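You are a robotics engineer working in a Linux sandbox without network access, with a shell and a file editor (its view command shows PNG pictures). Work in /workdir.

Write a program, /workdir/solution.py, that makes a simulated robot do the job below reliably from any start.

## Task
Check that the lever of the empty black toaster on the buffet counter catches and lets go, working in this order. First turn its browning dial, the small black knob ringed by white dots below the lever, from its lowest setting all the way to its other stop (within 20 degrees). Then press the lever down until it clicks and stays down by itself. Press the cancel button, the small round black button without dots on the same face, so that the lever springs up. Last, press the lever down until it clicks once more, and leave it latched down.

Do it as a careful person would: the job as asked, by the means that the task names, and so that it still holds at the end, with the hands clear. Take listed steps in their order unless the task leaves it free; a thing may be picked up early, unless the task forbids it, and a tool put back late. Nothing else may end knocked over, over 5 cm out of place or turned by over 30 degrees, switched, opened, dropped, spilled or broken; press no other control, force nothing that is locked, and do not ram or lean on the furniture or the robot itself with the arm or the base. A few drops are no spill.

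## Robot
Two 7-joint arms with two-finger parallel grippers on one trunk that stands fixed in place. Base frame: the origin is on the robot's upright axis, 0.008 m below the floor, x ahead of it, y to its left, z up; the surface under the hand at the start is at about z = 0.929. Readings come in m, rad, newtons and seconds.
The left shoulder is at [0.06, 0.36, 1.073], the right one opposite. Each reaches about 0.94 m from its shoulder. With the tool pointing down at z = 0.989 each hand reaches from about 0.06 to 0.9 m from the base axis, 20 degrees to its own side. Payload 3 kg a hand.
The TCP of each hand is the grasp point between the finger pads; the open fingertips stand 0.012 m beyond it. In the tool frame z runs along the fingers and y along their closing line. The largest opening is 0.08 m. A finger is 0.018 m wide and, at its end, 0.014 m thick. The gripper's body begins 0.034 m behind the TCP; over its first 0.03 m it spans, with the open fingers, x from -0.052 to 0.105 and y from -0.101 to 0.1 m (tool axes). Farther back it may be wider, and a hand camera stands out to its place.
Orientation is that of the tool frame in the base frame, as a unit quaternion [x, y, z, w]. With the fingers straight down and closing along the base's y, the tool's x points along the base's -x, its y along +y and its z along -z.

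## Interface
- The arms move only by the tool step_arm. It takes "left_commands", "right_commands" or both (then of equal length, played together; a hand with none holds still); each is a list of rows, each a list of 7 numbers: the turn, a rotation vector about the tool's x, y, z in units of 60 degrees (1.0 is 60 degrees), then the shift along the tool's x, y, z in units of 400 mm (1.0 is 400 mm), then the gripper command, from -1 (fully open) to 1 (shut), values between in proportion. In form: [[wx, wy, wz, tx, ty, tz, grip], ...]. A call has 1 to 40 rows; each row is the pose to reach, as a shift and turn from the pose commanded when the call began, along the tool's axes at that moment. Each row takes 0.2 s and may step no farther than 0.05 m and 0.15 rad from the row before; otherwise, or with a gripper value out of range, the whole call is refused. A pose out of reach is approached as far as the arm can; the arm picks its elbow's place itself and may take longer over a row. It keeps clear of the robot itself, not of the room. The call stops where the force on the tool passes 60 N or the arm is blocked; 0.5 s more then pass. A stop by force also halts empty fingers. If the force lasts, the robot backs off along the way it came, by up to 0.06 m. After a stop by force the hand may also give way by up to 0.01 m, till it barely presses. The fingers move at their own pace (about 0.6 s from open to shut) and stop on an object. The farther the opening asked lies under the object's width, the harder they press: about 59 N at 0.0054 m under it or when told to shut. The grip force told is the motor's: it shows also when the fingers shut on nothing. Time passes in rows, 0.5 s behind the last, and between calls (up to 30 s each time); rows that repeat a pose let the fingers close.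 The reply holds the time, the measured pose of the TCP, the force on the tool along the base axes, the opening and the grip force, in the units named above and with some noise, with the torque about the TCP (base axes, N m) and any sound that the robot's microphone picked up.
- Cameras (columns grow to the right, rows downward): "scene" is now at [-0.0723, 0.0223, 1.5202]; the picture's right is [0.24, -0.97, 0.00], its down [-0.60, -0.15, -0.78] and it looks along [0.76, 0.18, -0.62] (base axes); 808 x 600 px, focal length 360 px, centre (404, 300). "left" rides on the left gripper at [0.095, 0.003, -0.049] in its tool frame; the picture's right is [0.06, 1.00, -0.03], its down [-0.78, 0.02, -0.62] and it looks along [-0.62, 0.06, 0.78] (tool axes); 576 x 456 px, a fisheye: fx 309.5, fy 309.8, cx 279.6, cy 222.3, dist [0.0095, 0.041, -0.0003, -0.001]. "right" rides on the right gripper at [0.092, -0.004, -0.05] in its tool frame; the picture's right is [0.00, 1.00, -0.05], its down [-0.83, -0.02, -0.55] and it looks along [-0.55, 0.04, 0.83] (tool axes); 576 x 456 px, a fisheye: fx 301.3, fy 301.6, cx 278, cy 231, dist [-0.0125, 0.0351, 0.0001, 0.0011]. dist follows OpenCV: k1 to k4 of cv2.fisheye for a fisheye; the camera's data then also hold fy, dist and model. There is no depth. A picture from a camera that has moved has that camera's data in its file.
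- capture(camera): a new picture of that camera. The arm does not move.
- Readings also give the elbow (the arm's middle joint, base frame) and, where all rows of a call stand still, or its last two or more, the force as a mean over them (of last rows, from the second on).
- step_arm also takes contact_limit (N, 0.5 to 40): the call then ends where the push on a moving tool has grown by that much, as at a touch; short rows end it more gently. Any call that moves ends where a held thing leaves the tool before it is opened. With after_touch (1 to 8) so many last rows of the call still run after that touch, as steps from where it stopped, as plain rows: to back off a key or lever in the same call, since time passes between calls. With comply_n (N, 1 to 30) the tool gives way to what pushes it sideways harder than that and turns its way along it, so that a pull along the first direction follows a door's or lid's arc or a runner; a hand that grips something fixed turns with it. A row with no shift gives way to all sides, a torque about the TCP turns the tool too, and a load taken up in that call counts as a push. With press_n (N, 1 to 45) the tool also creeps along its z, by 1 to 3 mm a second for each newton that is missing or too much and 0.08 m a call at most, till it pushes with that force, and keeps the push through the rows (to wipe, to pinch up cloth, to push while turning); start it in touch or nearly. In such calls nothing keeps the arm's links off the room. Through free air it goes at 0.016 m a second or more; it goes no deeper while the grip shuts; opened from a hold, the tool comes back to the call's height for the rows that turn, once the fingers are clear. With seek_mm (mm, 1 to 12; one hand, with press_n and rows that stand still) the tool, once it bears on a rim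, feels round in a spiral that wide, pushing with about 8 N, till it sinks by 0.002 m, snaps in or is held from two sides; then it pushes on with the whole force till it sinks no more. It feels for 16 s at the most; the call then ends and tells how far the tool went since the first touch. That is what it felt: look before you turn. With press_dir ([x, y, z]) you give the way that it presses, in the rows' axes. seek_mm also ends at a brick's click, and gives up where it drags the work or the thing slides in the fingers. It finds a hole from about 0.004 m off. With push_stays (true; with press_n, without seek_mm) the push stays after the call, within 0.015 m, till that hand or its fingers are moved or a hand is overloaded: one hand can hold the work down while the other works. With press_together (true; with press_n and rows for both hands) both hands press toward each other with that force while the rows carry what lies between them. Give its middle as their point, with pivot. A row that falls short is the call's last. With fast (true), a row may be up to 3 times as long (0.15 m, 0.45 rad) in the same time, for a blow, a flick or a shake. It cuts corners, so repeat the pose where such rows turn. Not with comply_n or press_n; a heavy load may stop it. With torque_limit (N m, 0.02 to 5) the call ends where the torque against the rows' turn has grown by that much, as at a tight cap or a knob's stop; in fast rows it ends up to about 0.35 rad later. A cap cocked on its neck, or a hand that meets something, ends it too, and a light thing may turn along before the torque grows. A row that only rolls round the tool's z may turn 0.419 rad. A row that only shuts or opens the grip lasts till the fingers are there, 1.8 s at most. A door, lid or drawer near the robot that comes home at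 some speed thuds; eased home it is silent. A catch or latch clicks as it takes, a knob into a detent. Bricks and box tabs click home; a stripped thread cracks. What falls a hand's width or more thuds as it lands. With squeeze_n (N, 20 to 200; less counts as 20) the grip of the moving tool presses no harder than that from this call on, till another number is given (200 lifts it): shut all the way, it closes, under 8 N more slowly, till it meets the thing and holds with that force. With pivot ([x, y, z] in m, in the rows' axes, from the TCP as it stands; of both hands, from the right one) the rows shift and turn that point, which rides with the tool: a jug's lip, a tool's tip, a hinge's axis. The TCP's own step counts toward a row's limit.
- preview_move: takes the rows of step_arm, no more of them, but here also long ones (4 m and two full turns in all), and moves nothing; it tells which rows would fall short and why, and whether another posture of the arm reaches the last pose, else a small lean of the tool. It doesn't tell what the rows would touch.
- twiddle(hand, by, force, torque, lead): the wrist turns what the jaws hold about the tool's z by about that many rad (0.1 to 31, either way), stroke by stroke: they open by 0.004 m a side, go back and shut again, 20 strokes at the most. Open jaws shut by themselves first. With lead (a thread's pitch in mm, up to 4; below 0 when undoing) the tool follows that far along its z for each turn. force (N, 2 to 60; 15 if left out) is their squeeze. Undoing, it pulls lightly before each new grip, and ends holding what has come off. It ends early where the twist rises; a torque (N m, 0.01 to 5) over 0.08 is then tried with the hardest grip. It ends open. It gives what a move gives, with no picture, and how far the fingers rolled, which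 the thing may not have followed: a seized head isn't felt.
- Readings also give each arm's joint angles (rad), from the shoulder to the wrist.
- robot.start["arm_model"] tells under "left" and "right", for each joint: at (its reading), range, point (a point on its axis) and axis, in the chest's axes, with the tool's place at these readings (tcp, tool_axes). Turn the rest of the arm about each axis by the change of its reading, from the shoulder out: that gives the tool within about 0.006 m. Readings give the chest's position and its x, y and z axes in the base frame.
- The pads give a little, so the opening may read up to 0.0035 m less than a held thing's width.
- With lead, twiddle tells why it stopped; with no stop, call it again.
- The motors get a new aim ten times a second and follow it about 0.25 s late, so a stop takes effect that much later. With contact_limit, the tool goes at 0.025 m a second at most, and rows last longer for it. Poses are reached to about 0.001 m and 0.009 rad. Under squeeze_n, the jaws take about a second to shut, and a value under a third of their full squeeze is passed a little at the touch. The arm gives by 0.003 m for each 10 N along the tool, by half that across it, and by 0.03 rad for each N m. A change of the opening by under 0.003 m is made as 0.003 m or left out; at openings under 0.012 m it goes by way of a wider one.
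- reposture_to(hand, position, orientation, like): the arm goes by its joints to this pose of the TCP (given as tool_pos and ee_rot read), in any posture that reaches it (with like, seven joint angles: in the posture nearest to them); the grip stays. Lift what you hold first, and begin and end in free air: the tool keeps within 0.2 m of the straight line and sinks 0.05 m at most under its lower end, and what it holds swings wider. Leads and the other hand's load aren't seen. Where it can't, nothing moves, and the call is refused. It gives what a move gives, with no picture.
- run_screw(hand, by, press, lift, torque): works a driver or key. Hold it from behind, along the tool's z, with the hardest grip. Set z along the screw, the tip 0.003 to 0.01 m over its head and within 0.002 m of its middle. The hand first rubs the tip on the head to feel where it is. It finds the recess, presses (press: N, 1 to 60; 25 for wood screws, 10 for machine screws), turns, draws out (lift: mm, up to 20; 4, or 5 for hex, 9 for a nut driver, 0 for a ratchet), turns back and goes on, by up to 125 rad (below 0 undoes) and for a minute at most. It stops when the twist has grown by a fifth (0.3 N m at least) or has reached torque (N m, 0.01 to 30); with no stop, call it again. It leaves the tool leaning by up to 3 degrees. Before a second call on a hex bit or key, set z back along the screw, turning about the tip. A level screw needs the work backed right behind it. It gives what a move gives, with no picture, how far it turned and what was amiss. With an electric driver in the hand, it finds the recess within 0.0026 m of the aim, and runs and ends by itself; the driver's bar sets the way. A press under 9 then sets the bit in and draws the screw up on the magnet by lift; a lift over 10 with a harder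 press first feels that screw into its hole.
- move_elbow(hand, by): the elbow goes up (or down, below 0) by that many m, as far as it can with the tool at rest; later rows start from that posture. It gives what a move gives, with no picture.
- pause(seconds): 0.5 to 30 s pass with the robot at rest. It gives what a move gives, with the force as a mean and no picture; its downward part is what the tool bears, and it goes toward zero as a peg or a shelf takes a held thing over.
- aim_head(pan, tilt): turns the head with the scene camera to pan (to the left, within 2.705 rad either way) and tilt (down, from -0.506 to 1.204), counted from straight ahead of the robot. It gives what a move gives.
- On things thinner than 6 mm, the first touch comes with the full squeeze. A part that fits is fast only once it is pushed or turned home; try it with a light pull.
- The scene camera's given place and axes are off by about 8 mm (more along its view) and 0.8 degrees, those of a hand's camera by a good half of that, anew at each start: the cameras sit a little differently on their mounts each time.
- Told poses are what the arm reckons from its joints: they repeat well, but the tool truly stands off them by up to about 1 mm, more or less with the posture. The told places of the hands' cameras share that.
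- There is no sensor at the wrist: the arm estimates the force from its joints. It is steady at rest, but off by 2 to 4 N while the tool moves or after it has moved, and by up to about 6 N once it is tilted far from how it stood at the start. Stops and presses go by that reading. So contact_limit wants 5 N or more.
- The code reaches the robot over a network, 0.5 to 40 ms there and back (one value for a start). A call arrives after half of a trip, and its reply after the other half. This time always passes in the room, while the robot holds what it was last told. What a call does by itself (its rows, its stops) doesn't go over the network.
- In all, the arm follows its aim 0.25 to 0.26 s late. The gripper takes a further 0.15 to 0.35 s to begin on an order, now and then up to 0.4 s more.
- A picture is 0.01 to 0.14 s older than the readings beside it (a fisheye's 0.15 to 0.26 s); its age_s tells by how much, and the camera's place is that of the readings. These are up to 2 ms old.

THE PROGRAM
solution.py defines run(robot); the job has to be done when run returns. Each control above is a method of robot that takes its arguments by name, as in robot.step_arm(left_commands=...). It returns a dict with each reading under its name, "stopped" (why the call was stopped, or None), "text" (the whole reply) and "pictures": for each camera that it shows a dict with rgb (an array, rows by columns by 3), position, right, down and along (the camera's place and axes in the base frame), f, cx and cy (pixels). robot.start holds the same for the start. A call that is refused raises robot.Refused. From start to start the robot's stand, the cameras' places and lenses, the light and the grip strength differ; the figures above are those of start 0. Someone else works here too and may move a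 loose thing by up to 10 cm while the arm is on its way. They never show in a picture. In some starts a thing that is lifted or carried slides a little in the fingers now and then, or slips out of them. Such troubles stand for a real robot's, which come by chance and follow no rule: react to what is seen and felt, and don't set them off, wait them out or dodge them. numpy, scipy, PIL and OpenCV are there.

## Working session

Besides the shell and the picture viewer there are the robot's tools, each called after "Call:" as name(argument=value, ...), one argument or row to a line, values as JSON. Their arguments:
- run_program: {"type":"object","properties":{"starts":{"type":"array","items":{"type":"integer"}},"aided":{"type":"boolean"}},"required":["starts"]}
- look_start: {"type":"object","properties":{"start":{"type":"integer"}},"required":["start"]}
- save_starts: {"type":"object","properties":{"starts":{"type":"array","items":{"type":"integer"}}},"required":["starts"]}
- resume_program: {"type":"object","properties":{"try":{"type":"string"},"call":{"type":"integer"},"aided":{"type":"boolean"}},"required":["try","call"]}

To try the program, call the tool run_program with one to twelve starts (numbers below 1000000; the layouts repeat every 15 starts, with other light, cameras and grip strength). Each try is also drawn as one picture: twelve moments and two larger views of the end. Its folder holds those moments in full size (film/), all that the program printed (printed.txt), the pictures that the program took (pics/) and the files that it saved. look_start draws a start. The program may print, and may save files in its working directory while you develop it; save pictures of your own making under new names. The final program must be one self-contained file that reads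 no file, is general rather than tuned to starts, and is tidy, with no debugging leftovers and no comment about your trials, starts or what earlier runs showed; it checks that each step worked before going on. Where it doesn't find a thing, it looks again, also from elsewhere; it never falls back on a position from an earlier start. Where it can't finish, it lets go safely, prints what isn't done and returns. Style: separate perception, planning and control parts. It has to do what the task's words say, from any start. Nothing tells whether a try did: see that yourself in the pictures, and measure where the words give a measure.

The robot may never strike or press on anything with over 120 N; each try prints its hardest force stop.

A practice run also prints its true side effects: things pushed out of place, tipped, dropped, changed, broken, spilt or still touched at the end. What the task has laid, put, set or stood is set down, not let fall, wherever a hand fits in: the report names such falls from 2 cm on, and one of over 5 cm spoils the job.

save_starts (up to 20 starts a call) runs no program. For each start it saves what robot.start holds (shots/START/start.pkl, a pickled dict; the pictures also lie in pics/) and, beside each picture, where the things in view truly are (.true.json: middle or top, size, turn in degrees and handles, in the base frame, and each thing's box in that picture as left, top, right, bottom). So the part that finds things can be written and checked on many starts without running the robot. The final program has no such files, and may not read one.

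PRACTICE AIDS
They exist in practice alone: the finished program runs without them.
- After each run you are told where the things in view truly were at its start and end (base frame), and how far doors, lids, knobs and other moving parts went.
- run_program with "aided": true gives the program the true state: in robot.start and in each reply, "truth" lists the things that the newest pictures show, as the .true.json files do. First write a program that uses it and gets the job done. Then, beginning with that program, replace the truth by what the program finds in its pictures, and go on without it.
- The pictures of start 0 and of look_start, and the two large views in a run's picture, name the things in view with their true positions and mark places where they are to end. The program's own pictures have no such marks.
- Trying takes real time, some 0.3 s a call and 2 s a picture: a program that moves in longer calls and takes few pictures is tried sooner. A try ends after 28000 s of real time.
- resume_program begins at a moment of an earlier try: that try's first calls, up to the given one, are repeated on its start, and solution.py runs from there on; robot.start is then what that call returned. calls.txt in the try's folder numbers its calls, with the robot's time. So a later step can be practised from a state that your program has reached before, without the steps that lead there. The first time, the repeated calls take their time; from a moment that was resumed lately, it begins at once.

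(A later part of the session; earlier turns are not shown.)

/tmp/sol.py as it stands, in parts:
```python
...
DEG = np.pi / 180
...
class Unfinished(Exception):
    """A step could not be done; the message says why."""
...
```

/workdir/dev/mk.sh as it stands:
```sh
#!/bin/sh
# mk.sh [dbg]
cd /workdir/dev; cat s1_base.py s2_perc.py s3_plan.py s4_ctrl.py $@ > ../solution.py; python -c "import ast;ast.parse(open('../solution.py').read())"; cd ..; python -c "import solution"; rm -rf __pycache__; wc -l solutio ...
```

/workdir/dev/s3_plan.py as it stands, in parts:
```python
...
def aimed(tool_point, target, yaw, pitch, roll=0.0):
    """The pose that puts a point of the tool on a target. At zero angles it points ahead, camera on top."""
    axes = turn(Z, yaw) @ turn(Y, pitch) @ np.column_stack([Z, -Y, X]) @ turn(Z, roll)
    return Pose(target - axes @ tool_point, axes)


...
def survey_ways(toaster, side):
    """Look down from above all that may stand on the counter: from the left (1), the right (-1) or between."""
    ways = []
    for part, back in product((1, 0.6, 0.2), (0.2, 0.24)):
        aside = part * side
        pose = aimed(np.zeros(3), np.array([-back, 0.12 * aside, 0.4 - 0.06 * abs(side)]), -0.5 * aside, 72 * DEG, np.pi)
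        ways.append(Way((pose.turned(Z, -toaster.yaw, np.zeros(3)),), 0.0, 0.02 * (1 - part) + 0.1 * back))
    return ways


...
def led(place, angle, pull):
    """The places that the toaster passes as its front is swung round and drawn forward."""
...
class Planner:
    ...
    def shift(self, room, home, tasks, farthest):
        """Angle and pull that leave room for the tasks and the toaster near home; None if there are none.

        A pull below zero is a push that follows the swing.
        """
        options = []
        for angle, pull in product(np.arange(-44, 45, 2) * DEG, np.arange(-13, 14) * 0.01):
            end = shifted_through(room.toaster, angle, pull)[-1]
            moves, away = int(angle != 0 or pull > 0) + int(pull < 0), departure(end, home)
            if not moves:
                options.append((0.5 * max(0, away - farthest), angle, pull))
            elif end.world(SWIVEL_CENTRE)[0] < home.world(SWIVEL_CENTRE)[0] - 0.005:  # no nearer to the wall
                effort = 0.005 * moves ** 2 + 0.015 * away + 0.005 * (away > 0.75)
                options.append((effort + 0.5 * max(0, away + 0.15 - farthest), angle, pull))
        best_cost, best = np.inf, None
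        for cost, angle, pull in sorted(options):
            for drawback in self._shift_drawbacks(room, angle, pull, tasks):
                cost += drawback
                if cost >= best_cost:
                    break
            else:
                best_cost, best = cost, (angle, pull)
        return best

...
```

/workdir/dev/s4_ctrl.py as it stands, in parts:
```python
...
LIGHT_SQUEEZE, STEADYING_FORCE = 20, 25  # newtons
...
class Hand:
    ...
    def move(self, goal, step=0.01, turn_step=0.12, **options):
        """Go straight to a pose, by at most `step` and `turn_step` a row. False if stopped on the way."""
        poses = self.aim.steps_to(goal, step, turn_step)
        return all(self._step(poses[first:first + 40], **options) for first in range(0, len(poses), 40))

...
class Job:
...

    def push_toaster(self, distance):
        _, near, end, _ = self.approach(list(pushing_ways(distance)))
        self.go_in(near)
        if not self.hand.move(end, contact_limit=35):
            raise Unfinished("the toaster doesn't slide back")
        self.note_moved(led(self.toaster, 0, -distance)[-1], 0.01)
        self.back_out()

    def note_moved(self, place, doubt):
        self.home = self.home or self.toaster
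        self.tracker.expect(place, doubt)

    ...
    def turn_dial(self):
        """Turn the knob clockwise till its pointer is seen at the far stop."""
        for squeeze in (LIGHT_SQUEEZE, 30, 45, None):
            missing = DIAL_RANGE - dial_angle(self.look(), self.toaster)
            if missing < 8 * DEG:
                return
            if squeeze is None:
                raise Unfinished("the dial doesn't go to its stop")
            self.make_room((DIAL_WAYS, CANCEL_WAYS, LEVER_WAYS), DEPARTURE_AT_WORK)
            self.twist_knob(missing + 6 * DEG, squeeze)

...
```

```bash
cd /workdir/dev; cat > sub.py <<'E'
def sub(p,*pairs):
    s=open(p).read()
    for a,b in pairs:
        assert s.count(a)==1,a
        s=s.replace(a,b)
    open(p,'w').write(s)
E
python - <<'E'
from sub import sub
sub('s3_plan.py',
("options.append((0.5 * max(0, away - farthest), angle, pull))","options.append((max(0, away - farthest), angle, pull))"),
("""        pose = aimed(np.zeros(3), np.array([-back, 0.12 * aside, 0.4 - 0.06 * abs(side)]), -0.5 * aside, 72 * DEG, np.pi)
""","""        position = np.array([-back, 0.12 * aside, 0.4 - 0.06 * abs(side)])
        pose = aimed(np.zeros(3), position, -0.5 * aside, 72 * DEG, np.pi)
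"""))
sub('s4_ctrl.py',
("""    def push_toaster(self, distance):
""",'''    def push_toaster(self, distance):
        """Push the toaster back by this much, or as far as it slides easily."""
'''),
("""        if not self.hand.move(end, contact_limit=35):
            raise Unfinished("the toaster doesn't slide back")
        self.note_moved(led(self.toaster, 0, -distance)[-1], 0.01)
""","""        self.hand.move(end, contact_limit=35)
        shortfall = np.linalg.norm(end.position - self.hand.aim.position)
        self.note_moved(led(self.toaster, 0, min(shortfall - distance, 0))[-1], 0.01)
"""),
("(LIGHT_SQUEEZE, 30, 45, None)","(LIGHT_SQUEEZE, 30, 45, 60, None)"))
E
./mk.sh dbg.py
```

```text
1299 solution.py
```

Call:
run_program(
  starts=[44,45,50,55,58,59,60,65,70,73,33,38],
  aided=true,
)

```text
start 44: the program ran to its end; ended at 398 s after 231 calls; force stops 0; side effects: none; picture: runs/027_start44/film.png
truly, at the start (base frame, m): toaster browning dial middle [0.636, 0.118, 0.959], turned to 0.0 degrees (shut 0.0, open 250.0); toaster lever middle [0.739, 0.071, 1.048], slid to -0.0 (shut 0.0, open 0.076); toaster cancel button middle [0.677, 0.162, 0.959], slid to -0.0 (shut 0.0, open 0.002); butter bin middle [0.75, 0.572, 1.19], turned 5.0 degrees; microwave door middle [0.61, -0.324, 1.075], turned to 0.0 degrees (shut 0.0, open 100.0); jam bin middle [0.548, 0.553, 0.995], turned 5.0 degrees; jam portion middle [0.527, 0.473, 0.949], turned 5.0 degrees; breakfast plate middle [0.832, -0.202, 1.244], turned -107.0 degrees; breakfast plate middle [0.832, -0.203, 1.238], turned -113.0 degrees; breakfast plate middle [0.832, -0.203, 1.231], turned -112.0 degrees; breakfast plate middle [0.832, -0.203, 1.224], turned -108.0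 degrees; wire bin rack middle [0.684, 0.566, 1.027], turned -85.0 degrees; jam portion middle [0.522, 0.525, 0.949], turned 4.0 degrees; jam portion middle [0.582, 0.479, 0.949], turned 7.0 degrees; toaster middle [0.762, 0.051, 1.016], turned -130.0 degrees; tea caddy middle [0.619, 0.284, 0.983], turned -80.0 degrees
truly, at the end (base frame, m): toaster browning dial middle [0.59, 0.09, 0.959], turned to 250.0 degrees (shut 0.0, open 250.0); toaster lever middle [0.699, 0.059, 0.972], slid to 0.0754 (shut 0.0, open 0.076); toaster cancel button middle [0.625, 0.14, 0.959], slid to -0.0 (shut 0.0, open 0.002); tea caddy middle [0.619, 0.284, 0.983], turned -80.0 degrees; wire tea rack middle [0.618, 0.284, 1.033], turned -80.0 degrees; tea sachet middle [0.573, 0.309, 0.936], turned -81.0 degrees; tea sachet middle [0.654, 0.323, 0.936], turned -81.0 degrees; toaster middle [0.726, 0.043, 1.016], turned -121.0 degrees; jam bin middle [0.548, 0.553, 0.995], turned 5.0 degrees; microwave time dial middle [0.608, -0.575, 1.081], turned to 0.0 degrees (shut 0.0, open 330.0); stirrer drawer middle [0.574, 0.139, 0.758], slid to 0.0 (shut 0.0, open 0.38)
truly, parts that move: toaster browning dial turns from 0 (shut) to 250 (open) degrees: 0 at the start, 0 to 250 on the way, 250 at the end; toaster lever slides from 0 (shut) to 76 (open) mm: -0 at the start, -0 to 76 on the way, 75.4 at the end; toaster cancel button slides from 0 (shut) to 2 (open) mm: -0 at the start, -0 to 2 on the way, -0 at the end; microwave door turns from 0 (shut) to 100 (open) degrees: 0 at the start, 0 to 0 on the way, 0 at the end; microwave time dial turns from 0 (shut) to 330 (open) degrees: 0 at the start, 0 to 0 on the way, 0 at the end; stirrer drawer slides from 0 (shut) to 380 (open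) mm: 0 at the start, 0 to 0 on the way, 0 at the end; microwave turntable turns from 0 (shut) to 90 (open) degrees: 0 at the start, 0 to 0 on the way, 0 at the end
Interrupted: the right arm finds no free way to the toaster.
Done: the dial is at its stop, and the lever latched, let go and latched again.

start 45: the program ran to its end; ended at 259 s after 148 calls; force stops 0; side effects: none; picture: runs/027_start45/film.png
truly, at the start (base frame, m): toaster browning dial middle [0.813, 0.307, 0.966], turned to 0.0 degrees (shut 0.0, open 250.0); toaster lever middle [0.903, 0.376, 1.055], slid to -0.0 (shut 0.0, open 0.076); toaster cancel button middle [0.793, 0.364, 0.966], slid to -0.0 (shut 0.0, open 0.002); microwave door middle [0.74, 0.016, 1.082], turned to 0.0 degrees (shut 0.0, open 100.0); microwave time dial middle [0.722, -0.235, 1.088], turned to 0.0 degrees (shut 0.0, open 330.0); wrapped napkin refill middle [0.886, -0.131, 1.275], turned -88.0 degrees; dispenser napkin middle [0.886, -0.134, 1.313], its own corners [[0.83, -0.061, 1.313], [0.831, -0.2, 1.314], [0.939, -0.205, 1.314], [0.938, -0.066, 1.315]], 100% lying open; napkin dispenser middle [0.886, -0.131, 1.304], turned -88.0 degrees; breakfast plate middle [0.878, 0.11, 1.251], turned -118.0 degrees; breakfast plate middle [0.878, 0.108, 1.245], turned -124.0 degrees; dispenser napkin middle [0.89, -0.134, 1.312], its own corners [[0.834, -0.061, 1.312], [0.835, -0.2, 1.312], [0.943, -0.205, 1.314], [0.942, -0.066, 1.312]], 100% lying open; breakfast plate middle [0.877, 0.109, 1.238], turned -122.0 degrees; breakfast plate middle [0.877, 0.109, 1.231], turned -119.0 degrees; microwave stop button middle [0.731, -0.212, 0.979], slid to -0.0 (shut 0.0, open 0.002)
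truly, at the end (base frame, m): toaster browning dial middle [0.771, 0.353, 0.966], turned to 250.0 degrees (shut 0.0, open 250.0); toaster lever middle [0.874, 0.401, 0.979], slid to 0.0754 (shut 0.0, open 0.076); toaster cancel button middle [0.764, 0.413, 0.966], slid to -0.0 (shut 0.0, open 0.002); microwave door middle [0.74, 0.016, 1.082], turned to 0.0 degrees (shut 0.0, open 100.0); toaster middle [0.904, 0.406, 1.023], turned -80.0 degrees; breakfast plate middle [0.877, 0.109, 1.231], turned -119.0 degrees; breakfast plate middle [0.877, 0.109, 1.238], turned -122.0 degrees; breakfast plate middle [0.878, 0.108, 1.245], turned -124.0 degrees; tea caddy middle [0.789, 0.613, 0.991], turned -78.0 degrees; breakfast plate middle [0.878, 0.11, 1.251], turned -118.0 degrees; wire tea rack middle [0.788, 0.613, 1.051], turned -78.0 degrees; stirrer drawer middle [0.732, 0.48, 0.765], slid to 0.0 (shut 0.0, open 0.38)
truly, parts that move: toaster browning dial turns from 0 (shut) to 250 (open) degrees: 0 at the start, 0 to 250 on the way, 250 at the end; toaster lever slides from 0 (shut) to 76 (open) mm: -0 at the start, -0 to 75.4 on the way, 75.4 at the end; toaster cancel button slides from 0 (shut) to 2 (open) mm: -0 at the start, -0 to 2 on the way, -0 at the end; microwave door turns from 0 (shut) to 100 (open) degrees: 0 at the start, 0 to 0 on the way, 0 at the end; microwave time dial turns from 0 (shut) to 330 (open) degrees: 0 at the start, 0 to 0 on the way, 0 at the end; microwave stop button slides from 0 (shut) to 2 (open) mm: -0 at the start, -0 to -0 on the way, -0 at the end; stirrer drawer slides from 0 (shut) to 380 (open) mm: 0 at the start, 0 to 0 on the way, 0 at the end; microwave turntable turns from 0 (shut) to 90 (open) degrees: 0 at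 the start, 0 to 0 on the way, 0 at the end
Done: the dial is at its stop, and the lever latched, let go and latched again.

start 50: the program ran to its end; ended at 305 s after 183 calls; force stops 0; side effects: none; picture: runs/027_start50/film.png
truly, at the start (base frame, m): toaster browning dial middle [0.728, 0.171, 0.966], turned to 0.0 degrees (shut 0.0, open 250.0); toaster lever middle [0.793, 0.264, 1.054], slid to -0.0 (shut 0.0, open 0.076); toaster cancel button middle [0.693, 0.219, 0.966], slid to -0.0 (shut 0.0, open 0.002); microwave door middle [0.616, -0.083, 1.081], turned to 0.0 degrees (shut 0.0, open 100.0); dispenser napkin middle [0.759, -0.236, 1.317], its own corners [[0.704, -0.162, 1.317], [0.702, -0.301, 1.318], [0.81, -0.308, 1.318], [0.812, -0.17, 1.319]], 100% lying open; napkin dispenser middle [0.759, -0.233, 1.307], turned -90.0 degrees; wrapped napkin refill middle [0.759, -0.233, 1.277], turned -90.0 degrees; dispenser napkin middle [0.763, -0.236, 1.316], its own corners [[0.708, -0.162, 1.316], [0.706, -0.301, 1.316], [0.814, -0.308, 1.318], [0.816, -0.17, 1.316]], 100% lying open; microwave time dial middle [0.593, -0.333, 1.087], turned to 0.0 degrees (shut 0.0, open 330.0); tea caddy middle [0.675, 0.499, 0.988], turned -65.0 degrees; wire tea rack middle [0.674, 0.499, 1.044], turned -65.0 degrees; breakfast plate middle [0.839, 0.016, 1.25], turned -141.0 degrees; breakfast plate middle [0.839, 0.015, 1.244], turned -147.0 degrees; breakfast plate middle [0.838, 0.015, 1.237], turned -145.0 degrees; tea sachet middle [0.652, 0.451, 0.943], turned -66.0 degrees; breakfast plate middle [0.839, 0.016, 1.23], turned -142.0 degrees
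truly, at the end (base frame, m): toaster browning dial middle [0.71, 0.144, 0.966], turned to 250.0 degrees (shut 0.0, open 250.0); toaster lever middle [0.772, 0.239, 0.978], slid to 0.0754 (shut 0.0, open 0.076); toaster cancel button middle [0.673, 0.191, 0.966], slid to -0.0 (shut 0.0, open 0.002); microwave door middle [0.616, -0.083, 1.081], turned to 0.0 degrees (shut 0.0, open 100.0); toaster middle [0.795, 0.26, 1.023], turned -48.0 degrees; breakfast plate middle [0.839, 0.016, 1.23], turned -142.0 degrees; breakfast plate middle [0.838, 0.015, 1.237], turned -145.0 degrees; breakfast plate middle [0.839, 0.015, 1.244], turned -147.0 degrees; breakfast plate middle [0.839, 0.016, 1.25], turned -141.0 degrees; microwave turntable middle [0.797, -0.09, 0.976], turned to 0.0 degrees (shut 0.0, open 90.0)
truly, parts that move: toaster browning dial turns from 0 (shut) to 250 (open) degrees: 0 at the start, 0 to 250 on the way, 250 at the end; toaster lever slides from 0 (shut) to 76 (open) mm: -0 at the start, -0 to 75.8 on the way, 75.4 at the end; toaster cancel button slides from 0 (shut) to 2 (open) mm: -0 at the start, -0 to 1.7 on the way, -0 at the end; microwave door turns from 0 (shut) to 100 (open) degrees: 0 at the start, 0 to 0 on the way, 0 at the end; microwave time dial turns from 0 (shut) to 330 (open) degrees: 0 at the start, 0 to 0 on the way, 0 at the end; microwave stop button slides from 0 (shut) to 2 (open) mm: -0 at the start, -0 to -0 on the way, -0 at the end; microwave start button slides from 0 (shut) to 2 (open) mm: -0 at the start, -0 to -0 on the way, -0 at the end; microwave turntable turns from 0 (shut) to 90 (open) degrees: 0 at the start, 0 to 0 on the way, 0 at the end
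Done: the dial is at its stop, and the lever latched, let go and latched again.

start 55: the program ran to its end; ended at 271 s after 166 calls; force stops 0; side effects: none; picture: runs/027_start55/film.png
truly, at the start (base frame, m): toaster browning dial middle [0.676, -0.016, 0.967], turned to 0.0 degrees (shut 0.0, open 250.0); toaster lever middle [0.752, 0.069, 1.055], slid to -0.0 (shut 0.0, open 0.076); breakfast plate middle [0.752, -0.191, 1.252], turned -74.0 degrees; breakfast plate middle [0.753, -0.192, 1.245], turned -80.0 degrees; breakfast plate middle [0.753, -0.192, 1.238], turned -78.0 degrees; breakfast plate middle [0.753, -0.192, 1.232], turned -75.0 degrees; microwave door middle [0.612, -0.295, 1.082], turned to 0.0 degrees (shut 0.0, open 100.0); dispenser napkin middle [0.767, -0.436, 1.318], its own corners [[0.706, -0.367, 1.318], [0.715, -0.505, 1.319], [0.823, -0.504, 1.319], [0.814, -0.365, 1.32]], 100% lying open; napkin dispenser middle [0.767, -0.433, 1.308], turned -85.0 degrees; wrapped napkin refill middle [0.767, -0.433, 1.278], turned -85.0 degrees; dispenser napkin middle [0.771, -0.435, 1.317], its own corners [[0.71, -0.366, 1.317], [0.719, -0.505, 1.317], [0.827, -0.503, 1.319], [0.818, -0.365, 1.317]], 100% lying open; wrapped napkin bundle middle [0.767, -0.433, 1.413], turned -85.0 degrees; tea sachet middle [0.626, 0.276, 0.943], turned -50.0 degrees; tea caddy middle [0.679, 0.278, 0.988], turned -49.0 degrees; wire tea rack middle [0.679, 0.278, 1.041], turned -49.0 degrees; tea sachet middle [0.67, 0.225, 0.943], turned -50.0 degrees
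truly, at the end (base frame, m): toaster browning dial middle [0.655, -0.004, 0.967], turned to 250.0 degrees (shut 0.0, open 250.0); toaster lever middle [0.731, 0.08, 0.98], slid to 0.0754 (shut 0.0, open 0.076); toaster cancel button middle [0.626, 0.048, 0.967], slid to -0.0 (shut 0.0, open 0.002); microwave door middle [0.612, -0.295, 1.082], turned to 0.0 degrees (shut 0.0, open 100.0); breakfast plate middle [0.753, -0.192, 1.232], turned -75.0 degrees; breakfast plate middle [0.753, -0.192, 1.238], turned -78.0 degrees; breakfast plate middle [0.753, -0.192, 1.245], turned -80.0 degrees; breakfast plate middle [0.752, -0.191, 1.252], turned -74.0 degrees; toaster middle [0.757, 0.097, 1.024], turned -58.0 degrees; microwave turntable middle [0.793, -0.287, 0.977], turned to 0.0 degrees (shut 0.0, open 90.0); microwave time dial middle [0.609, -0.546, 1.088], turned to 0.0 degrees (shut 0.0, open 330.0); microwave stop button middle [0.616, -0.523, 0.979], slid to -0.0 (shut 0.0, open 0.002)
truly, parts that move: toaster browning dial turns from 0 (shut) to 250 (open) degrees: 0 at the start, 0 to 250 on the way, 250 at the end; toaster lever slides from 0 (shut) to 76 (open) mm: -0 at the start, -0 to 75.4 on the way, 75.4 at the end; microwave door turns from 0 (shut) to 100 (open) degrees: 0 at the start, 0 to 0 on the way, 0 at the end; microwave time dial turns from 0 (shut) to 330 (open) degrees: 0 at the start, 0 to 0 on the way, 0 at the end; toaster cancel button slides from 0 (shut) to 2 (open) mm: -0 at the start, -0 to 2 on the way, -0 at the end; microwave turntable turns from 0 (shut) to 90 (open) degrees: 0 at the start, 0 to 0 on the way, 0 at the end; stirrer drawer slides from 0 (shut) to 380 (open) mm: 0 at the start, 0 to 0 on the way, 0 at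 the end; microwave stop button slides from 0 (shut) to 2 (open) mm: -0 at the start, -0 to -0 on the way, -0 at the end
Done: the dial is at its stop, and the lever latched, let go and latched again.

start 58: the program ran to its end; ended at 323 s after 179 calls; force stops 0; side effects: none; picture: runs/027_start58/film.png
truly, at the start (base frame, m): toaster browning dial middle [0.66, 0.141, 0.954], turned to 0.0 degrees (shut 0.0, open 250.0); toaster lever middle [0.755, 0.08, 1.042], slid to -0.0 (shut 0.0, open 0.076); butter bin middle [0.77, 0.57, 1.161], turned 4.0 degrees; breakfast plate middle [0.762, -0.217, 1.239], turned -100.0 degrees; breakfast plate middle [0.763, -0.218, 1.232], turned -106.0 degrees; breakfast plate middle [0.762, -0.218, 1.226], turned -104.0 degrees; breakfast plate middle [0.762, -0.218, 1.219], turned -101.0 degrees; wire bin rack middle [0.71, 0.565, 1.011], turned -86.0 degrees; jam bin middle [0.586, 0.556, 0.985], turned 4.0 degrees; microwave door middle [0.617, -0.323, 1.07], turned to 0.0 degrees (shut 0.0, open 100.0); jam portion middle [0.563, 0.484, 0.942], turned 4.0 degrees; jam portion middle [0.619, 0.489, 0.942], turned 6.0 degrees; tea caddy middle [0.688, 0.311, 0.976], turned -85.0 degrees; wire tea rack middle [0.688, 0.311, 1.026], turned -85.0 degrees; jam portion middle [0.56, 0.531, 0.942], turned 3.0 degrees; jam portion middle [0.615, 0.535, 0.942], turned 3.0 degrees
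truly, at the end (base frame, m): toaster browning dial middle [0.605, 0.12, 0.954], turned to 250.0 degrees (shut 0.0, open 250.0); toaster lever middle [0.709, 0.073, 0.967], slid to 0.0754 (shut 0.0, open 0.076); toaster cancel button middle [0.646, 0.163, 0.954], slid to -0.0 (shut 0.0, open 0.002); tea caddy middle [0.688, 0.311, 0.976], turned -85.0 degrees; wire tea rack middle [0.688, 0.311, 1.026], turned -85.0 degrees; toaster middle [0.732, 0.053, 1.011], turned -130.0 degrees; tea sachet middle [0.728, 0.349, 0.93], turned -86.0 degrees; jam bin middle [0.586, 0.556, 0.985], turned 4.0 degrees; microwave time dial middle [0.61, -0.574, 1.075], turned to 0.0 degrees (shut 0.0, open 330.0); stirrer drawer middle [0.591, 0.14, 0.753], slid to 0.0 (shut 0.0, open 0.38)
truly, parts that move: toaster browning dial turns from 0 (shut) to 250 (open) degrees: 0 at the start, 0 to 250 on the way, 250 at the end; toaster lever slides from 0 (shut) to 76 (open) mm: -0 at the start, -0 to 75.4 on the way, 75.4 at the end; microwave door turns from 0 (shut) to 100 (open) degrees: 0 at the start, 0 to 0 on the way, 0 at the end; microwave time dial turns from 0 (shut) to 330 (open) degrees: 0 at the start, 0 to 0 on the way, 0 at the end; stirrer drawer slides from 0 (shut) to 380 (open) mm: 0 at the start, 0 to 0 on the way, 0 at the end; toaster cancel button slides from 0 (shut) to 2 (open) mm: -0 at the start, -0 to 2 on the way, -0 at the end; microwave turntable turns from 0 (shut) to 90 (open) degrees: 0 at the start, 0 to 0 on the way, 0 at the end
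Done: the dial is at its stop, and the lever latched, let go and latched again.

start 59: the program ran to its end; ended at 320 s after 184 calls; force stops 0; side effects: none; picture: runs/027_start59/film.png
truly, at the start (base frame, m): toaster browning dial middle [0.636, 0.118, 0.959], turned to 0.0 degrees (shut 0.0, open 250.0); toaster lever middle [0.739, 0.071, 1.048], slid to -0.0 (shut 0.0, open 0.076); butter bin middle [0.75, 0.572, 1.19], turned 5.0 degrees; wire bin rack middle [0.684, 0.566, 1.027], turned -85.0 degrees; tea caddy middle [0.619, 0.284, 0.983], turned -80.0 degrees; jam portion middle [0.527, 0.473, 0.949], turned 5.0 degrees; jam bin middle [0.548, 0.553, 0.995], turned 5.0 degrees; wire tea rack middle [0.618, 0.284, 1.033], turned -80.0 degrees; jam portion middle [0.582, 0.479, 0.949], turned 7.0 degrees; tea sachet middle [0.573, 0.309, 0.936], turned -81.0 degrees; jam portion middle [0.522, 0.525, 0.949], turned 4.0 degrees; jam portion middle [0.577, 0.53, 0.949], turned 4.0 degrees; tea sachet middle [0.584, 0.244, 0.936], turned -81.0 degrees; tea sachet middle [0.654, 0.323, 0.936], turned -81.0 degrees; jam portion middle [0.518, 0.576, 0.949], turned 3.0 degrees; jam portion middle [0.573, 0.582, 0.949], turned 4.0 degrees
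truly, at the end (base frame, m): toaster browning dial middle [0.611, 0.089, 0.959], turned to 250.0 degrees (shut 0.0, open 250.0); toaster lever middle [0.721, 0.059, 0.972], slid to 0.0754 (shut 0.0, open 0.076); toaster cancel button middle [0.645, 0.139, 0.959], slid to -0.0 (shut 0.0, open 0.002); tea caddy middle [0.619, 0.284, 0.983], turned -80.0 degrees; wire tea rack middle [0.618, 0.284, 1.033], turned -80.0 degrees; tea sachet middle [0.654, 0.323, 0.936], turned -81.0 degrees; toaster middle [0.747, 0.044, 1.016], turned -120.0 degrees; microwave time dial middle [0.608, -0.575, 1.081], turned to 0.0 degrees (shut 0.0, open 330.0); jam bin middle [0.548, 0.553, 0.995], turned 5.0 degrees; stirrer drawer middle [0.574, 0.139, 0.758], slid to 0.0 (shut 0.0, open 0.38)
truly, parts that move: toaster browning dial turns from 0 (shut) to 250 (open) degrees: 0 at the start, 0 to 250 on the way, 250 at the end; toaster lever slides from 0 (shut) to 76 (open) mm: -0 at the start, -0 to 75.4 on the way, 75.4 at the end; microwave door turns from 0 (shut) to 100 (open) degrees: 0 at the start, 0 to 0 on the way, 0 at the end; microwave time dial turns from 0 (shut) to 330 (open) degrees: 0 at the start, 0 to 0 on the way, 0 at the end; stirrer drawer slides from 0 (shut) to 380 (open) mm: 0 at the start, 0 to 0 on the way, 0 at the end; toaster cancel button slides from 0 (shut) to 2 (open) mm: -0 at the start, -0 to 1.6 on the way, -0 at the end; microwave turntable turns from 0 (shut) to 90 (open) degrees: 0 at the start, 0 to 0 on the way, 0 at the end
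Done: the dial is at its stop, and the lever latched, let go and latched again.

start 60: the program ran to its end; ended at 310 s after 179 calls; force stops 0; side effects: none; picture: runs/027_start60/film.png
truly, at the start (base frame, m): toaster browning dial middle [0.812, 0.308, 0.966], turned to 0.0 degrees (shut 0.0, open 250.0); toaster lever middle [0.903, 0.377, 1.055], slid to -0.0 (shut 0.0, open 0.076); microwave door middle [0.74, 0.016, 1.082], turned to 0.0 degrees (shut 0.0, open 100.0); breakfast plate middle [0.878, 0.109, 1.245], turned -124.0 degrees; breakfast plate middle [0.877, 0.109, 1.238], turned -122.0 degrees; breakfast plate middle [0.877, 0.109, 1.231], turned -118.0 degrees; microwave time dial middle [0.722, -0.234, 1.088], turned to 0.0 degrees (shut 0.0, open 330.0); wrapped napkin refill middle [0.886, -0.13, 1.275], turned -88.0 degrees; napkin dispenser middle [0.886, -0.13, 1.304], turned -88.0 degrees
truly, at the end (base frame, m): toaster browning dial middle [0.788, 0.358, 0.966], turned to 249.9 degrees (shut 0.0, open 250.0); toaster lever middle [0.89, 0.408, 0.979], slid to 0.0754 (shut 0.0, open 0.076); toaster cancel button middle [0.78, 0.418, 0.966], slid to -0.0 (shut 0.0, open 0.002); microwave door middle [0.74, 0.016, 1.082], turned to 0.0 degrees (shut 0.0, open 100.0); toaster middle [0.92, 0.414, 1.023], turned -79.0 degrees; breakfast plate middle [0.877, 0.109, 1.231], turned -118.0 degrees; breakfast plate middle [0.877, 0.109, 1.238], turned -122.0 degrees; breakfast plate middle [0.878, 0.109, 1.245], turned -124.0 degrees; breakfast plate middle [0.878, 0.11, 1.251], turned -118.0 degrees; tea caddy middle [0.789, 0.614, 0.991], turned -78.0 degrees; stirrer drawer middle [0.732, 0.48, 0.765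], slid to 0.0 (shut 0.0, open 0.38); wire tea rack middle [0.788, 0.614, 1.051], turned -78.0 degrees
truly, parts that move: toaster browning dial turns from 0 (shut) to 250 (open) degrees: 0 at the start, 0 to 250 on the way, 249.9 at the end; toaster lever slides from 0 (shut) to 76 (open) mm: -0 at the start, -0 to 75.4 on the way, 75.4 at the end; microwave door turns from 0 (shut) to 100 (open) degrees: 0 at the start, 0 to 0 on the way, 0 at the end; microwave time dial turns from 0 (shut) to 330 (open) degrees: 0 at the start, 0 to 0 on the way, 0 at the end; toaster cancel button slides from 0 (shut) to 2 (open) mm: -0 at the start, -0 to 2 on the way, -0 at the end; stirrer drawer slides from 0 (shut) to 380 (open) mm: 0 at the start, 0 to 0 on the way, 0 at the end; microwave turntable turns from 0 (shut) to 90 (open) degrees: 0 at the start, 0 to 0 on the way, 0 at the end
Done: the dial is at its stop, and the lever latched, let go and latched again.

start 65: the program ran to its end; ended at 209 s after 163 calls; force stops 0; side effects: toaster lever was not taken as far as it goes; picture: runs/027_start65/film.png
truly, at the start (base frame, m): toaster browning dial middle [0.728, 0.171, 0.966], turned to 0.0 degrees (shut 0.0, open 250.0); toaster lever middle [0.793, 0.264, 1.054], slid to -0.0 (shut 0.0, open 0.076); microwave door middle [0.616, -0.083, 1.081], turned to 0.0 degrees (shut 0.0, open 100.0); dispenser napkin middle [0.759, -0.236, 1.317], its own corners [[0.704, -0.162, 1.317], [0.702, -0.301, 1.318], [0.81, -0.308, 1.318], [0.812, -0.169, 1.319]], 100% lying open; napkin dispenser middle [0.759, -0.233, 1.307], turned -89.0 degrees; wrapped napkin refill middle [0.759, -0.233, 1.277], turned -89.0 degrees; dispenser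 napkin middle [0.763, -0.236, 1.316], its own corners [[0.708, -0.162, 1.316], [0.706, -0.301, 1.316], [0.814, -0.308, 1.318], [0.816, -0.169, 1.316]], 100% lying open; wrapped napkin bundle middle [0.759, -0.233, 1.413], turned -89.0 degrees; breakfast plate middle [0.839, 0.017, 1.25], turned -141.0 degrees; breakfast plate middle [0.839, 0.016, 1.244], turned -147.0 degrees; breakfast plate middle [0.838, 0.016, 1.237], turned -145.0 degrees; breakfast plate middle [0.839, 0.016, 1.23], turned -142.0 degrees; microwave time dial middle [0.593, -0.333, 1.087], turned to 0.0 degrees (shut 0.0, open 330.0)
truly, at the end (base frame, m): toaster browning dial middle [0.728, 0.171, 0.966], turned to 0.0 degrees (shut 0.0, open 250.0); toaster lever middle [0.793, 0.264, 1.054], slid to -0.0 (shut 0.0, open 0.076); toaster cancel button middle [0.693, 0.22, 0.966], slid to -0.0 (shut 0.0, open 0.002); microwave door middle [0.616, -0.083, 1.081], turned to 0.0 degrees (shut 0.0, open 100.0); breakfast plate middle [0.839, 0.017, 1.25], turned -141.0 degrees; breakfast plate middle [0.839, 0.016, 1.244], turned -147.0 degrees; breakfast plate middle [0.838, 0.016, 1.237], turned -145.0 degrees; breakfast plate middle [0.839, 0.016, 1.23], turned -142.0 degrees; wrapped napkin refill middle [0.759, -0.233, 1.277], turned -89.0 degrees; napkin dispenser middle [0.759, -0.233, 1.307], turned -89.0 degrees; dispenser napkin middle [0.759, -0.236, 1.317], its own corners [[0.704, -0.162, 1.317], [0.702, -0.301, 1.318], [0.81, -0.308, 1.318], [0.812, -0.169, 1.319]], 100% lying open; dispenser napkin middle [0.763, -0.236, 1.316], its own corners [[0.708, -0.162, 1.316], [0.706, -0.301, 1.316], [0.814, -0.308, 1.318], [0.816, -0.169, 1.316]], 100% lying open; wrapped napkin bundle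 middle [0.759, -0.233, 1.413], turned -89.0 degrees; microwave turntable middle [0.797, -0.09, 0.976], turned to 0.0 degrees (shut 0.0, open 90.0); toaster middle [0.817, 0.284, 1.023], turned -50.0 degrees
truly, parts that move: toaster browning dial turns from 0 (shut) to 250 (open) degrees: 0 at the start, 0 to 0 on the way, 0 at the end; toaster lever slides from 0 (shut) to 76 (open) mm: -0 at the start, -0 to -0 on the way, -0 at the end; microwave door turns from 0 (shut) to 100 (open) degrees: 0 at the start, 0 to 0 on the way, 0 at the end; microwave time dial turns from 0 (shut) to 330 (open) degrees: 0 at the start, 0 to 0 on the way, 0 at the end; microwave turntable turns from 0 (shut) to 90 (open) degrees: 0 at the start, 0 to 0 on the way, 0 at the end; toaster cancel button slides from 0 (shut) to 2 (open) mm: -0 at the start, -0 to -0 on the way, -0 at the end
Interrupted: the hand's camera doesn't find the toaster.
Interrupted: the hand's camera doesn't find the toaster.
Interrupted: the hand's camera doesn't find the toaster.
Interrupted: the hand's camera doesn't find the toaster.
Interrupted: the hand's camera doesn't find the toaster.
Interrupted: the hand's camera doesn't find the toaster.
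Not done: turn the dial to its stop; latch the lever; release it with the cancel button; latch it again and draw the hand away.

start 70: the program ran to its end; ended at 270 s after 163 calls; force stops 0; side effects: none; picture: runs/027_start70/film.png
truly, at the start (base frame, m): toaster browning dial middle [0.676, -0.016, 0.967], turned to 0.0 degrees (shut 0.0, open 250.0); toaster lever middle [0.752, 0.069, 1.055], slid to -0.0 (shut 0.0, open 0.076); breakfast plate middle [0.753, -0.191, 1.252], turned -74.0 degrees; breakfast plate middle [0.753, -0.192, 1.245], turned -80.0 degrees; breakfast plate middle [0.753, -0.192, 1.238], turned -78.0 degrees; breakfast plate middle [0.753, -0.192, 1.232], turned -75.0 degrees; microwave door middle [0.612, -0.295, 1.082], turned to 0.0 degrees (shut 0.0, open 100.0); wrapped napkin refill middle [0.767, -0.433, 1.278], turned -85.0 degrees; napkin dispenser middle [0.767, -0.433, 1.308], turned -85.0 degrees; dispenser napkin middle [0.767, -0.436, 1.318], its own corners [[0.707, -0.367, 1.318], [0.716, -0.505, 1.319], [0.823, -0.504, 1.319], [0.815, -0.365, 1.32]], 100% lying open; dispenser napkin middle [0.771, -0.435, 1.317], its own corners [[0.711, -0.366, 1.317], [0.72, -0.505, 1.317], [0.827, -0.503, 1.319], [0.819, -0.365, 1.317]], 100% lying open; wrapped napkin bundle middle [0.767, -0.433, 1.413], turned -85.0 degrees; microwave turntable middle [0.793, -0.287, 0.977], turned to 0.0 degrees (shut 0.0, open 90.0); microwave time dial middle [0.609, -0.546, 1.088], turned to 0.0 degrees (shut 0.0, open 330.0); microwave stop button middle [0.616, -0.523, 0.979], slid to -0.0 (shut 0.0, open 0.002); microwave start button middle [0.62, -0.567, 0.979], slid to -0.0 (shut 0.0, open 0.002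)
truly, at the end (base frame, m): toaster browning dial middle [0.65, 0.002, 0.967], turned to 250.0 degrees (shut 0.0, open 250.0); toaster lever middle [0.73, 0.083, 0.98], slid to 0.0754 (shut 0.0, open 0.076); toaster cancel button middle [0.623, 0.056, 0.967], slid to -0.0 (shut 0.0, open 0.002); microwave door middle [0.612, -0.295, 1.082], turned to 0.0 degrees (shut 0.0, open 100.0); breakfast plate middle [0.753, -0.192, 1.232], turned -75.0 degrees; breakfast plate middle [0.753, -0.192, 1.238], turned -78.0 degrees; breakfast plate middle [0.753, -0.192, 1.245], turned -80.0 degrees; breakfast plate middle [0.753, -0.191, 1.252], turned -74.0 degrees; toaster middle [0.757, 0.099, 1.024], turned -60.0 degrees; microwave turntable middle [0.793, -0.287, 0.977], turned to 0.0 degrees (shut 0.0, open 90.0); microwave time dial middle [0.609, -0.546, 1.088], turned to 0.0 degrees (shut 0.0, open 330.0); stirrer drawer middle [0.578, 0.168, 0.766], slid to 0.0 (shut 0.0, open 0.38)
truly, parts that move: toaster browning dial turns from 0 (shut) to 250 (open) degrees: 0 at the start, 0 to 250 on the way, 250 at the end; toaster lever slides from 0 (shut) to 76 (open) mm: -0 at the start, -0 to 75.4 on the way, 75.4 at the end; microwave door turns from 0 (shut) to 100 (open) degrees: 0 at the start, 0 to 0 on the way, 0 at the end; microwave turntable turns from 0 (shut) to 90 (open) degrees: 0 at the start, 0 to 0 on the way, 0 at the end; microwave time dial turns from 0 (shut) to 330 (open) degrees: 0 at the start, 0 to 0 on the way, 0 at the end; microwave stop button slides from 0 (shut) to 2 (open) mm: -0 at the start, -0 to -0 on the way, -0 at the end; microwave start button slides from 0 (shut) to 2 (open) mm: -0 at the start, -0 to -0 on the way, -0 at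 the end; stirrer drawer slides from 0 (shut) to 380 (open) mm: 0 at the start, 0 to 0 on the way, 0 at the end
Done: the dial is at its stop, and the lever latched, let go and latched again.

start 73: the program ran to its end; ended at 319 s after 183 calls; force stops 0; side effects: none; picture: runs/027_start73/film.png
truly, at the start (base frame, m): toaster browning dial middle [0.66, 0.141, 0.954], turned to 0.0 degrees (shut 0.0, open 250.0); toaster lever middle [0.755, 0.08, 1.042], slid to -0.0 (shut 0.0, open 0.076); toaster cancel button middle [0.707, 0.178, 0.954], slid to -0.0 (shut 0.0, open 0.002); breakfast plate middle [0.762, -0.217, 1.239], turned -100.0 degrees; breakfast plate middle [0.763, -0.218, 1.232], turned -106.0 degrees; breakfast plate middle [0.762, -0.218, 1.226], turned -104.0 degrees; breakfast plate middle [0.762, -0.218, 1.219], turned -101.0 degrees; butter bin middle [0.77, 0.57, 1.161], turned 4.0 degrees; microwave door middle [0.617, -0.323, 1.07], turned to 0.0 degrees (shut 0.0, open 100.0); jam portion middle [0.563, 0.484, 0.942], turned 4.0 degrees; jam bin middle [0.586, 0.556, 0.985], turned 4.0 degrees; wire bin rack middle [0.71, 0.565, 1.011], turned -86.0 degrees; jam portion middle [0.619, 0.489, 0.942], turned 6.0 degrees; jam portion middle [0.56, 0.531, 0.942], turned 3.0 degrees; tea caddy middle [0.688, 0.311, 0.976], turned -85.0 degrees; tea sachet middle [0.644, 0.342, 0.93], turned -86.0 degrees
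truly, at the end (base frame, m): toaster browning dial middle [0.637, 0.122, 0.954], turned to 250.0 degrees (shut 0.0, open 250.0); toaster lever middle [0.74, 0.075, 0.967], slid to 0.0754 (shut 0.0, open 0.076); toaster cancel button middle [0.678, 0.166, 0.954], slid to -0.0 (shut 0.0, open 0.002); tea caddy middle [0.688, 0.311, 0.976], turned -85.0 degrees; wire tea rack middle [0.688, 0.311, 1.026], turned -85.0 degrees; tea sachet middle [0.728, 0.349, 0.93], turned -86.0 degrees; toaster middle [0.764, 0.055, 1.011], turned -130.0 degrees; jam bin middle [0.586, 0.556, 0.985], turned 4.0 degrees; jam portion middle [0.615, 0.535, 0.942], turned 3.0 degrees; wire bin rack middle [0.71, 0.565, 1.011], turned -86.0 degrees; microwave time dial middle [0.61, -0.574, 1.075], turned to 0.0 degrees (shut 0.0, open 330.0); stirrer drawer middle [0.591, 0.14, 0.753], slid to 0.0 (shut 0.0, open 0.38); butter bin middle [0.77, 0.57, 1.161], turned 4.0 degrees
truly, parts that move: toaster browning dial turns from 0 (shut) to 250 (open) degrees: 0 at the start, 0 to 250 on the way, 250 at the end; toaster lever slides from 0 (shut) to 76 (open) mm: -0 at the start, -0 to 75.4 on the way, 75.4 at the end; toaster cancel button slides from 0 (shut) to 2 (open) mm: -0 at the start, -0 to 2 on the way, -0 at the end; microwave door turns from 0 (shut) to 100 (open) degrees: 0 at the start, 0 to 0 on the way, 0 at the end; microwave time dial turns from 0 (shut) to 330 (open) degrees: 0 at the start, 0 to 0 on the way, 0 at the end; stirrer drawer slides from 0 (shut) to 380 (open) mm: 0 at the start, 0 to 0 on the way, 0 at the end; microwave turntable turns from 0 (shut) to 90 (open) degrees: 0 at the start, 0 to 0 on the way, 0 at the end
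Done: the dial is at its stop, and the lever latched, let go and latched again.

start 33: the program ran to its end; ended at 325 s after 191 calls; force stops 0; side effects: none; picture: runs/027_start33/film.png
truly, at the start (base frame, m): toaster browning dial middle [0.618, 0.018, 0.964], turned to 0.0 degrees (shut 0.0, open 250.0); toaster lever middle [0.713, 0.081, 1.052], slid to -0.0 (shut 0.0, open 0.076); microwave door middle [0.581, -0.299, 1.079], turned to 0.0 degrees (shut 0.0, open 100.0); breakfast plate middle [0.813, -0.184, 1.248], turned -39.0 degrees; breakfast plate middle [0.814, -0.184, 1.242], turned -45.0 degrees; breakfast plate middle [0.814, -0.184, 1.235], turned -43.0 degrees; breakfast plate middle [0.814, -0.184, 1.229], turned -40.0 degrees; wrapped napkin bundle middle [0.735, -0.438, 1.394], turned -85.0 degrees; napkin dispenser middle [0.735, -0.438, 1.296], turned -85.0 degrees; dispenser napkin middle [0.735, -0.441, 1.306], its own corners [[0.675, -0.371, 1.306], [0.684, -0.51, 1.306], [0.791, -0.509, 1.307], [0.783, -0.371, 1.307]], 100% lying open; dispenser napkin middle [0.739, -0.441, 1.305], its own corners [[0.679, -0.371, 1.305], [0.687, -0.51, 1.305], [0.795, -0.509, 1.306], [0.787, -0.37, 1.305]], 100% lying open; wrapped napkin refill middle [0.735, -0.438, 1.269], turned -85.0 degrees; tea caddy middle [0.641, 0.318, 0.986], turned -82.0 degrees; wire tea rack middle [0.64, 0.318, 1.05], turned -82.0 degrees
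truly, at the end (base frame, m): toaster browning dial middle [0.598, 0.041, 0.964], turned to 250.0 degrees (shut 0.0, open 250.0); toaster lever middle [0.699, 0.093, 0.977], slid to 0.0754 (shut 0.0, open 0.076); toaster cancel button middle [0.589, 0.101, 0.964], slid to -0.0 (shut 0.0, open 0.002); microwave door middle [0.581, -0.299, 1.079], turned to 0.0 degrees (shut 0.0, open 100.0); toaster middle [0.729, 0.1, 1.021], turned -78.0 degrees; microwave time dial middle [0.577, -0.55, 1.085], turned to 0.0 degrees (shut 0.0, open 330.0); stirrer drawer middle [0.55, 0.164, 0.763], slid to 0.0 (shut 0.0, open 0.38); tea caddy middle [0.641, 0.318, 0.986], turned -82.0 degrees; wire tea rack middle [0.64, 0.318, 1.05], turned -82.0 degrees
truly, parts that move: toaster browning dial turns from 0 (shut) to 250 (open) degrees: 0 at the start, 0 to 250 on the way, 250 at the end; toaster lever slides from 0 (shut) to 76 (open) mm: -0 at the start, -0 to 75.4 on the way, 75.4 at the end; microwave door turns from 0 (shut) to 100 (open) degrees: 0 at the start, 0 to 0 on the way, 0 at the end; microwave time dial turns from 0 (shut) to 330 (open) degrees: 0 at the start, 0 to 0 on the way, 0 at the end; toaster cancel button slides from 0 (shut) to 2 (open) mm: -0 at the start, -0 to 1.8 on the way, -0 at the end; microwave turntable turns from 0 (shut) to 90 (open) degrees: 0 at the start, 0 to 0 on the way, 0 at the end; stirrer drawer slides from 0 (shut) to 380 (open) mm: 0 at the start, 0 to 0 on the way, 0 at the end
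Interrupted: the toaster can't be placed so that the hand has room.
Done: the dial is at its stop, and the lever latched, let go and latched again.

start 38: the program ran to its end; ended at 258 s after 159 calls; force stops 0; side effects: none; picture: runs/027_start38/film.png
truly, at the start (base frame, m): toaster browning dial middle [0.654, -0.066, 0.963], turned to 0.0 degrees (shut 0.0, open 250.0); toaster lever middle [0.751, -0.007, 1.051], slid to -0.0 (shut 0.0, open 0.076); microwave door middle [0.588, -0.356, 1.078], turned to 0.0 degrees (shut 0.0, open 100.0); breakfast plate middle [0.797, -0.278, 1.247], turned -56.0 degrees; breakfast plate middle [0.798, -0.279, 1.241], turned -62.0 degrees; breakfast plate middle [0.797, -0.279, 1.234], turned -60.0 degrees; breakfast plate middle [0.797, -0.279, 1.228], turned -56.0 degrees; wrapped napkin refill middle [0.726, -0.511, 1.271], turned -92.0 degrees; napkin dispenser middle [0.726, -0.511, 1.299], turned -92.0 degrees; dispenser napkin middle [0.725, -0.514, 1.309], its own corners [[0.673, -0.438, 1.309], [0.666, -0.577, 1.309], [0.774, -0.588, 1.31], [0.781, -0.45, 1.31]], 100% lying open; dispenser napkin middle [0.729, -0.514, 1.308], its own corners [[0.677, -0.438, 1.308], [0.67, -0.577, 1.308], [0.778, -0.588, 1.309], [0.785, -0.449, 1.308]], 100% lying open; wrapped napkin bundle middle [0.726, -0.511, 1.399], turned -92.0 degrees; tea caddy middle [0.683, 0.214, 0.987], turned -86.0 degrees
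truly, at the end (base frame, m): toaster browning dial middle [0.632, -0.022, 0.963], turned to 250.0 degrees (shut 0.0, open 250.0); toaster lever middle [0.737, 0.022, 0.976], slid to 0.0754 (shut 0.0, open 0.076); toaster cancel button middle [0.628, 0.038, 0.963], slid to -0.0 (shut 0.0, open 0.002); tea sachet middle [0.644, 0.177, 0.94], turned -87.0 degrees; microwave door middle [0.588, -0.356, 1.078], turned to 0.0 degrees (shut 0.0, open 100.0); toaster middle [0.767, 0.026, 1.02], turned -82.0 degrees; tea caddy middle [0.683, 0.214, 0.987], turned -86.0 degrees; wire tea rack middle [0.683, 0.214, 1.04], turned -86.0 degrees; tea sachet middle [0.641, 0.244, 0.94], turned -86.0 degrees; tea sachet middle [0.726, 0.183, 0.94], turned -87.0 degrees; stirrer drawer middle [0.608, 0.107, 0.762], slid to 0.0 (shut 0.0, open 0.38)
truly, parts that move: toaster browning dial turns from 0 (shut) to 250 (open) degrees: 0 at the start, 0 to 250 on the way, 250 at the end; toaster lever slides from 0 (shut) to 76 (open) mm: -0 at the start, -0 to 75.4 on the way, 75.4 at the end; microwave door turns from 0 (shut) to 100 (open) degrees: 0 at the start, 0 to 0 on the way, 0 at the end; microwave time dial turns from 0 (shut) to 330 (open) degrees: 0 at the start, 0 to 0 on the way, 0 at the end; microwave turntable turns from 0 (shut) to 90 (open) degrees: 0 at the start, 0 to 0 on the way, 0 at the end; stirrer drawer slides from 0 (shut) to 380 (open) mm: 0 at the start, 0 to 0 on the way, 0 at the end; toaster cancel button slides from 0 (shut) to 2 (open) mm: -0 at the start, -0 to 2 on the way, -0 at the end
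Done: the dial is at its stop, and the lever latched, let go and latched again.
```

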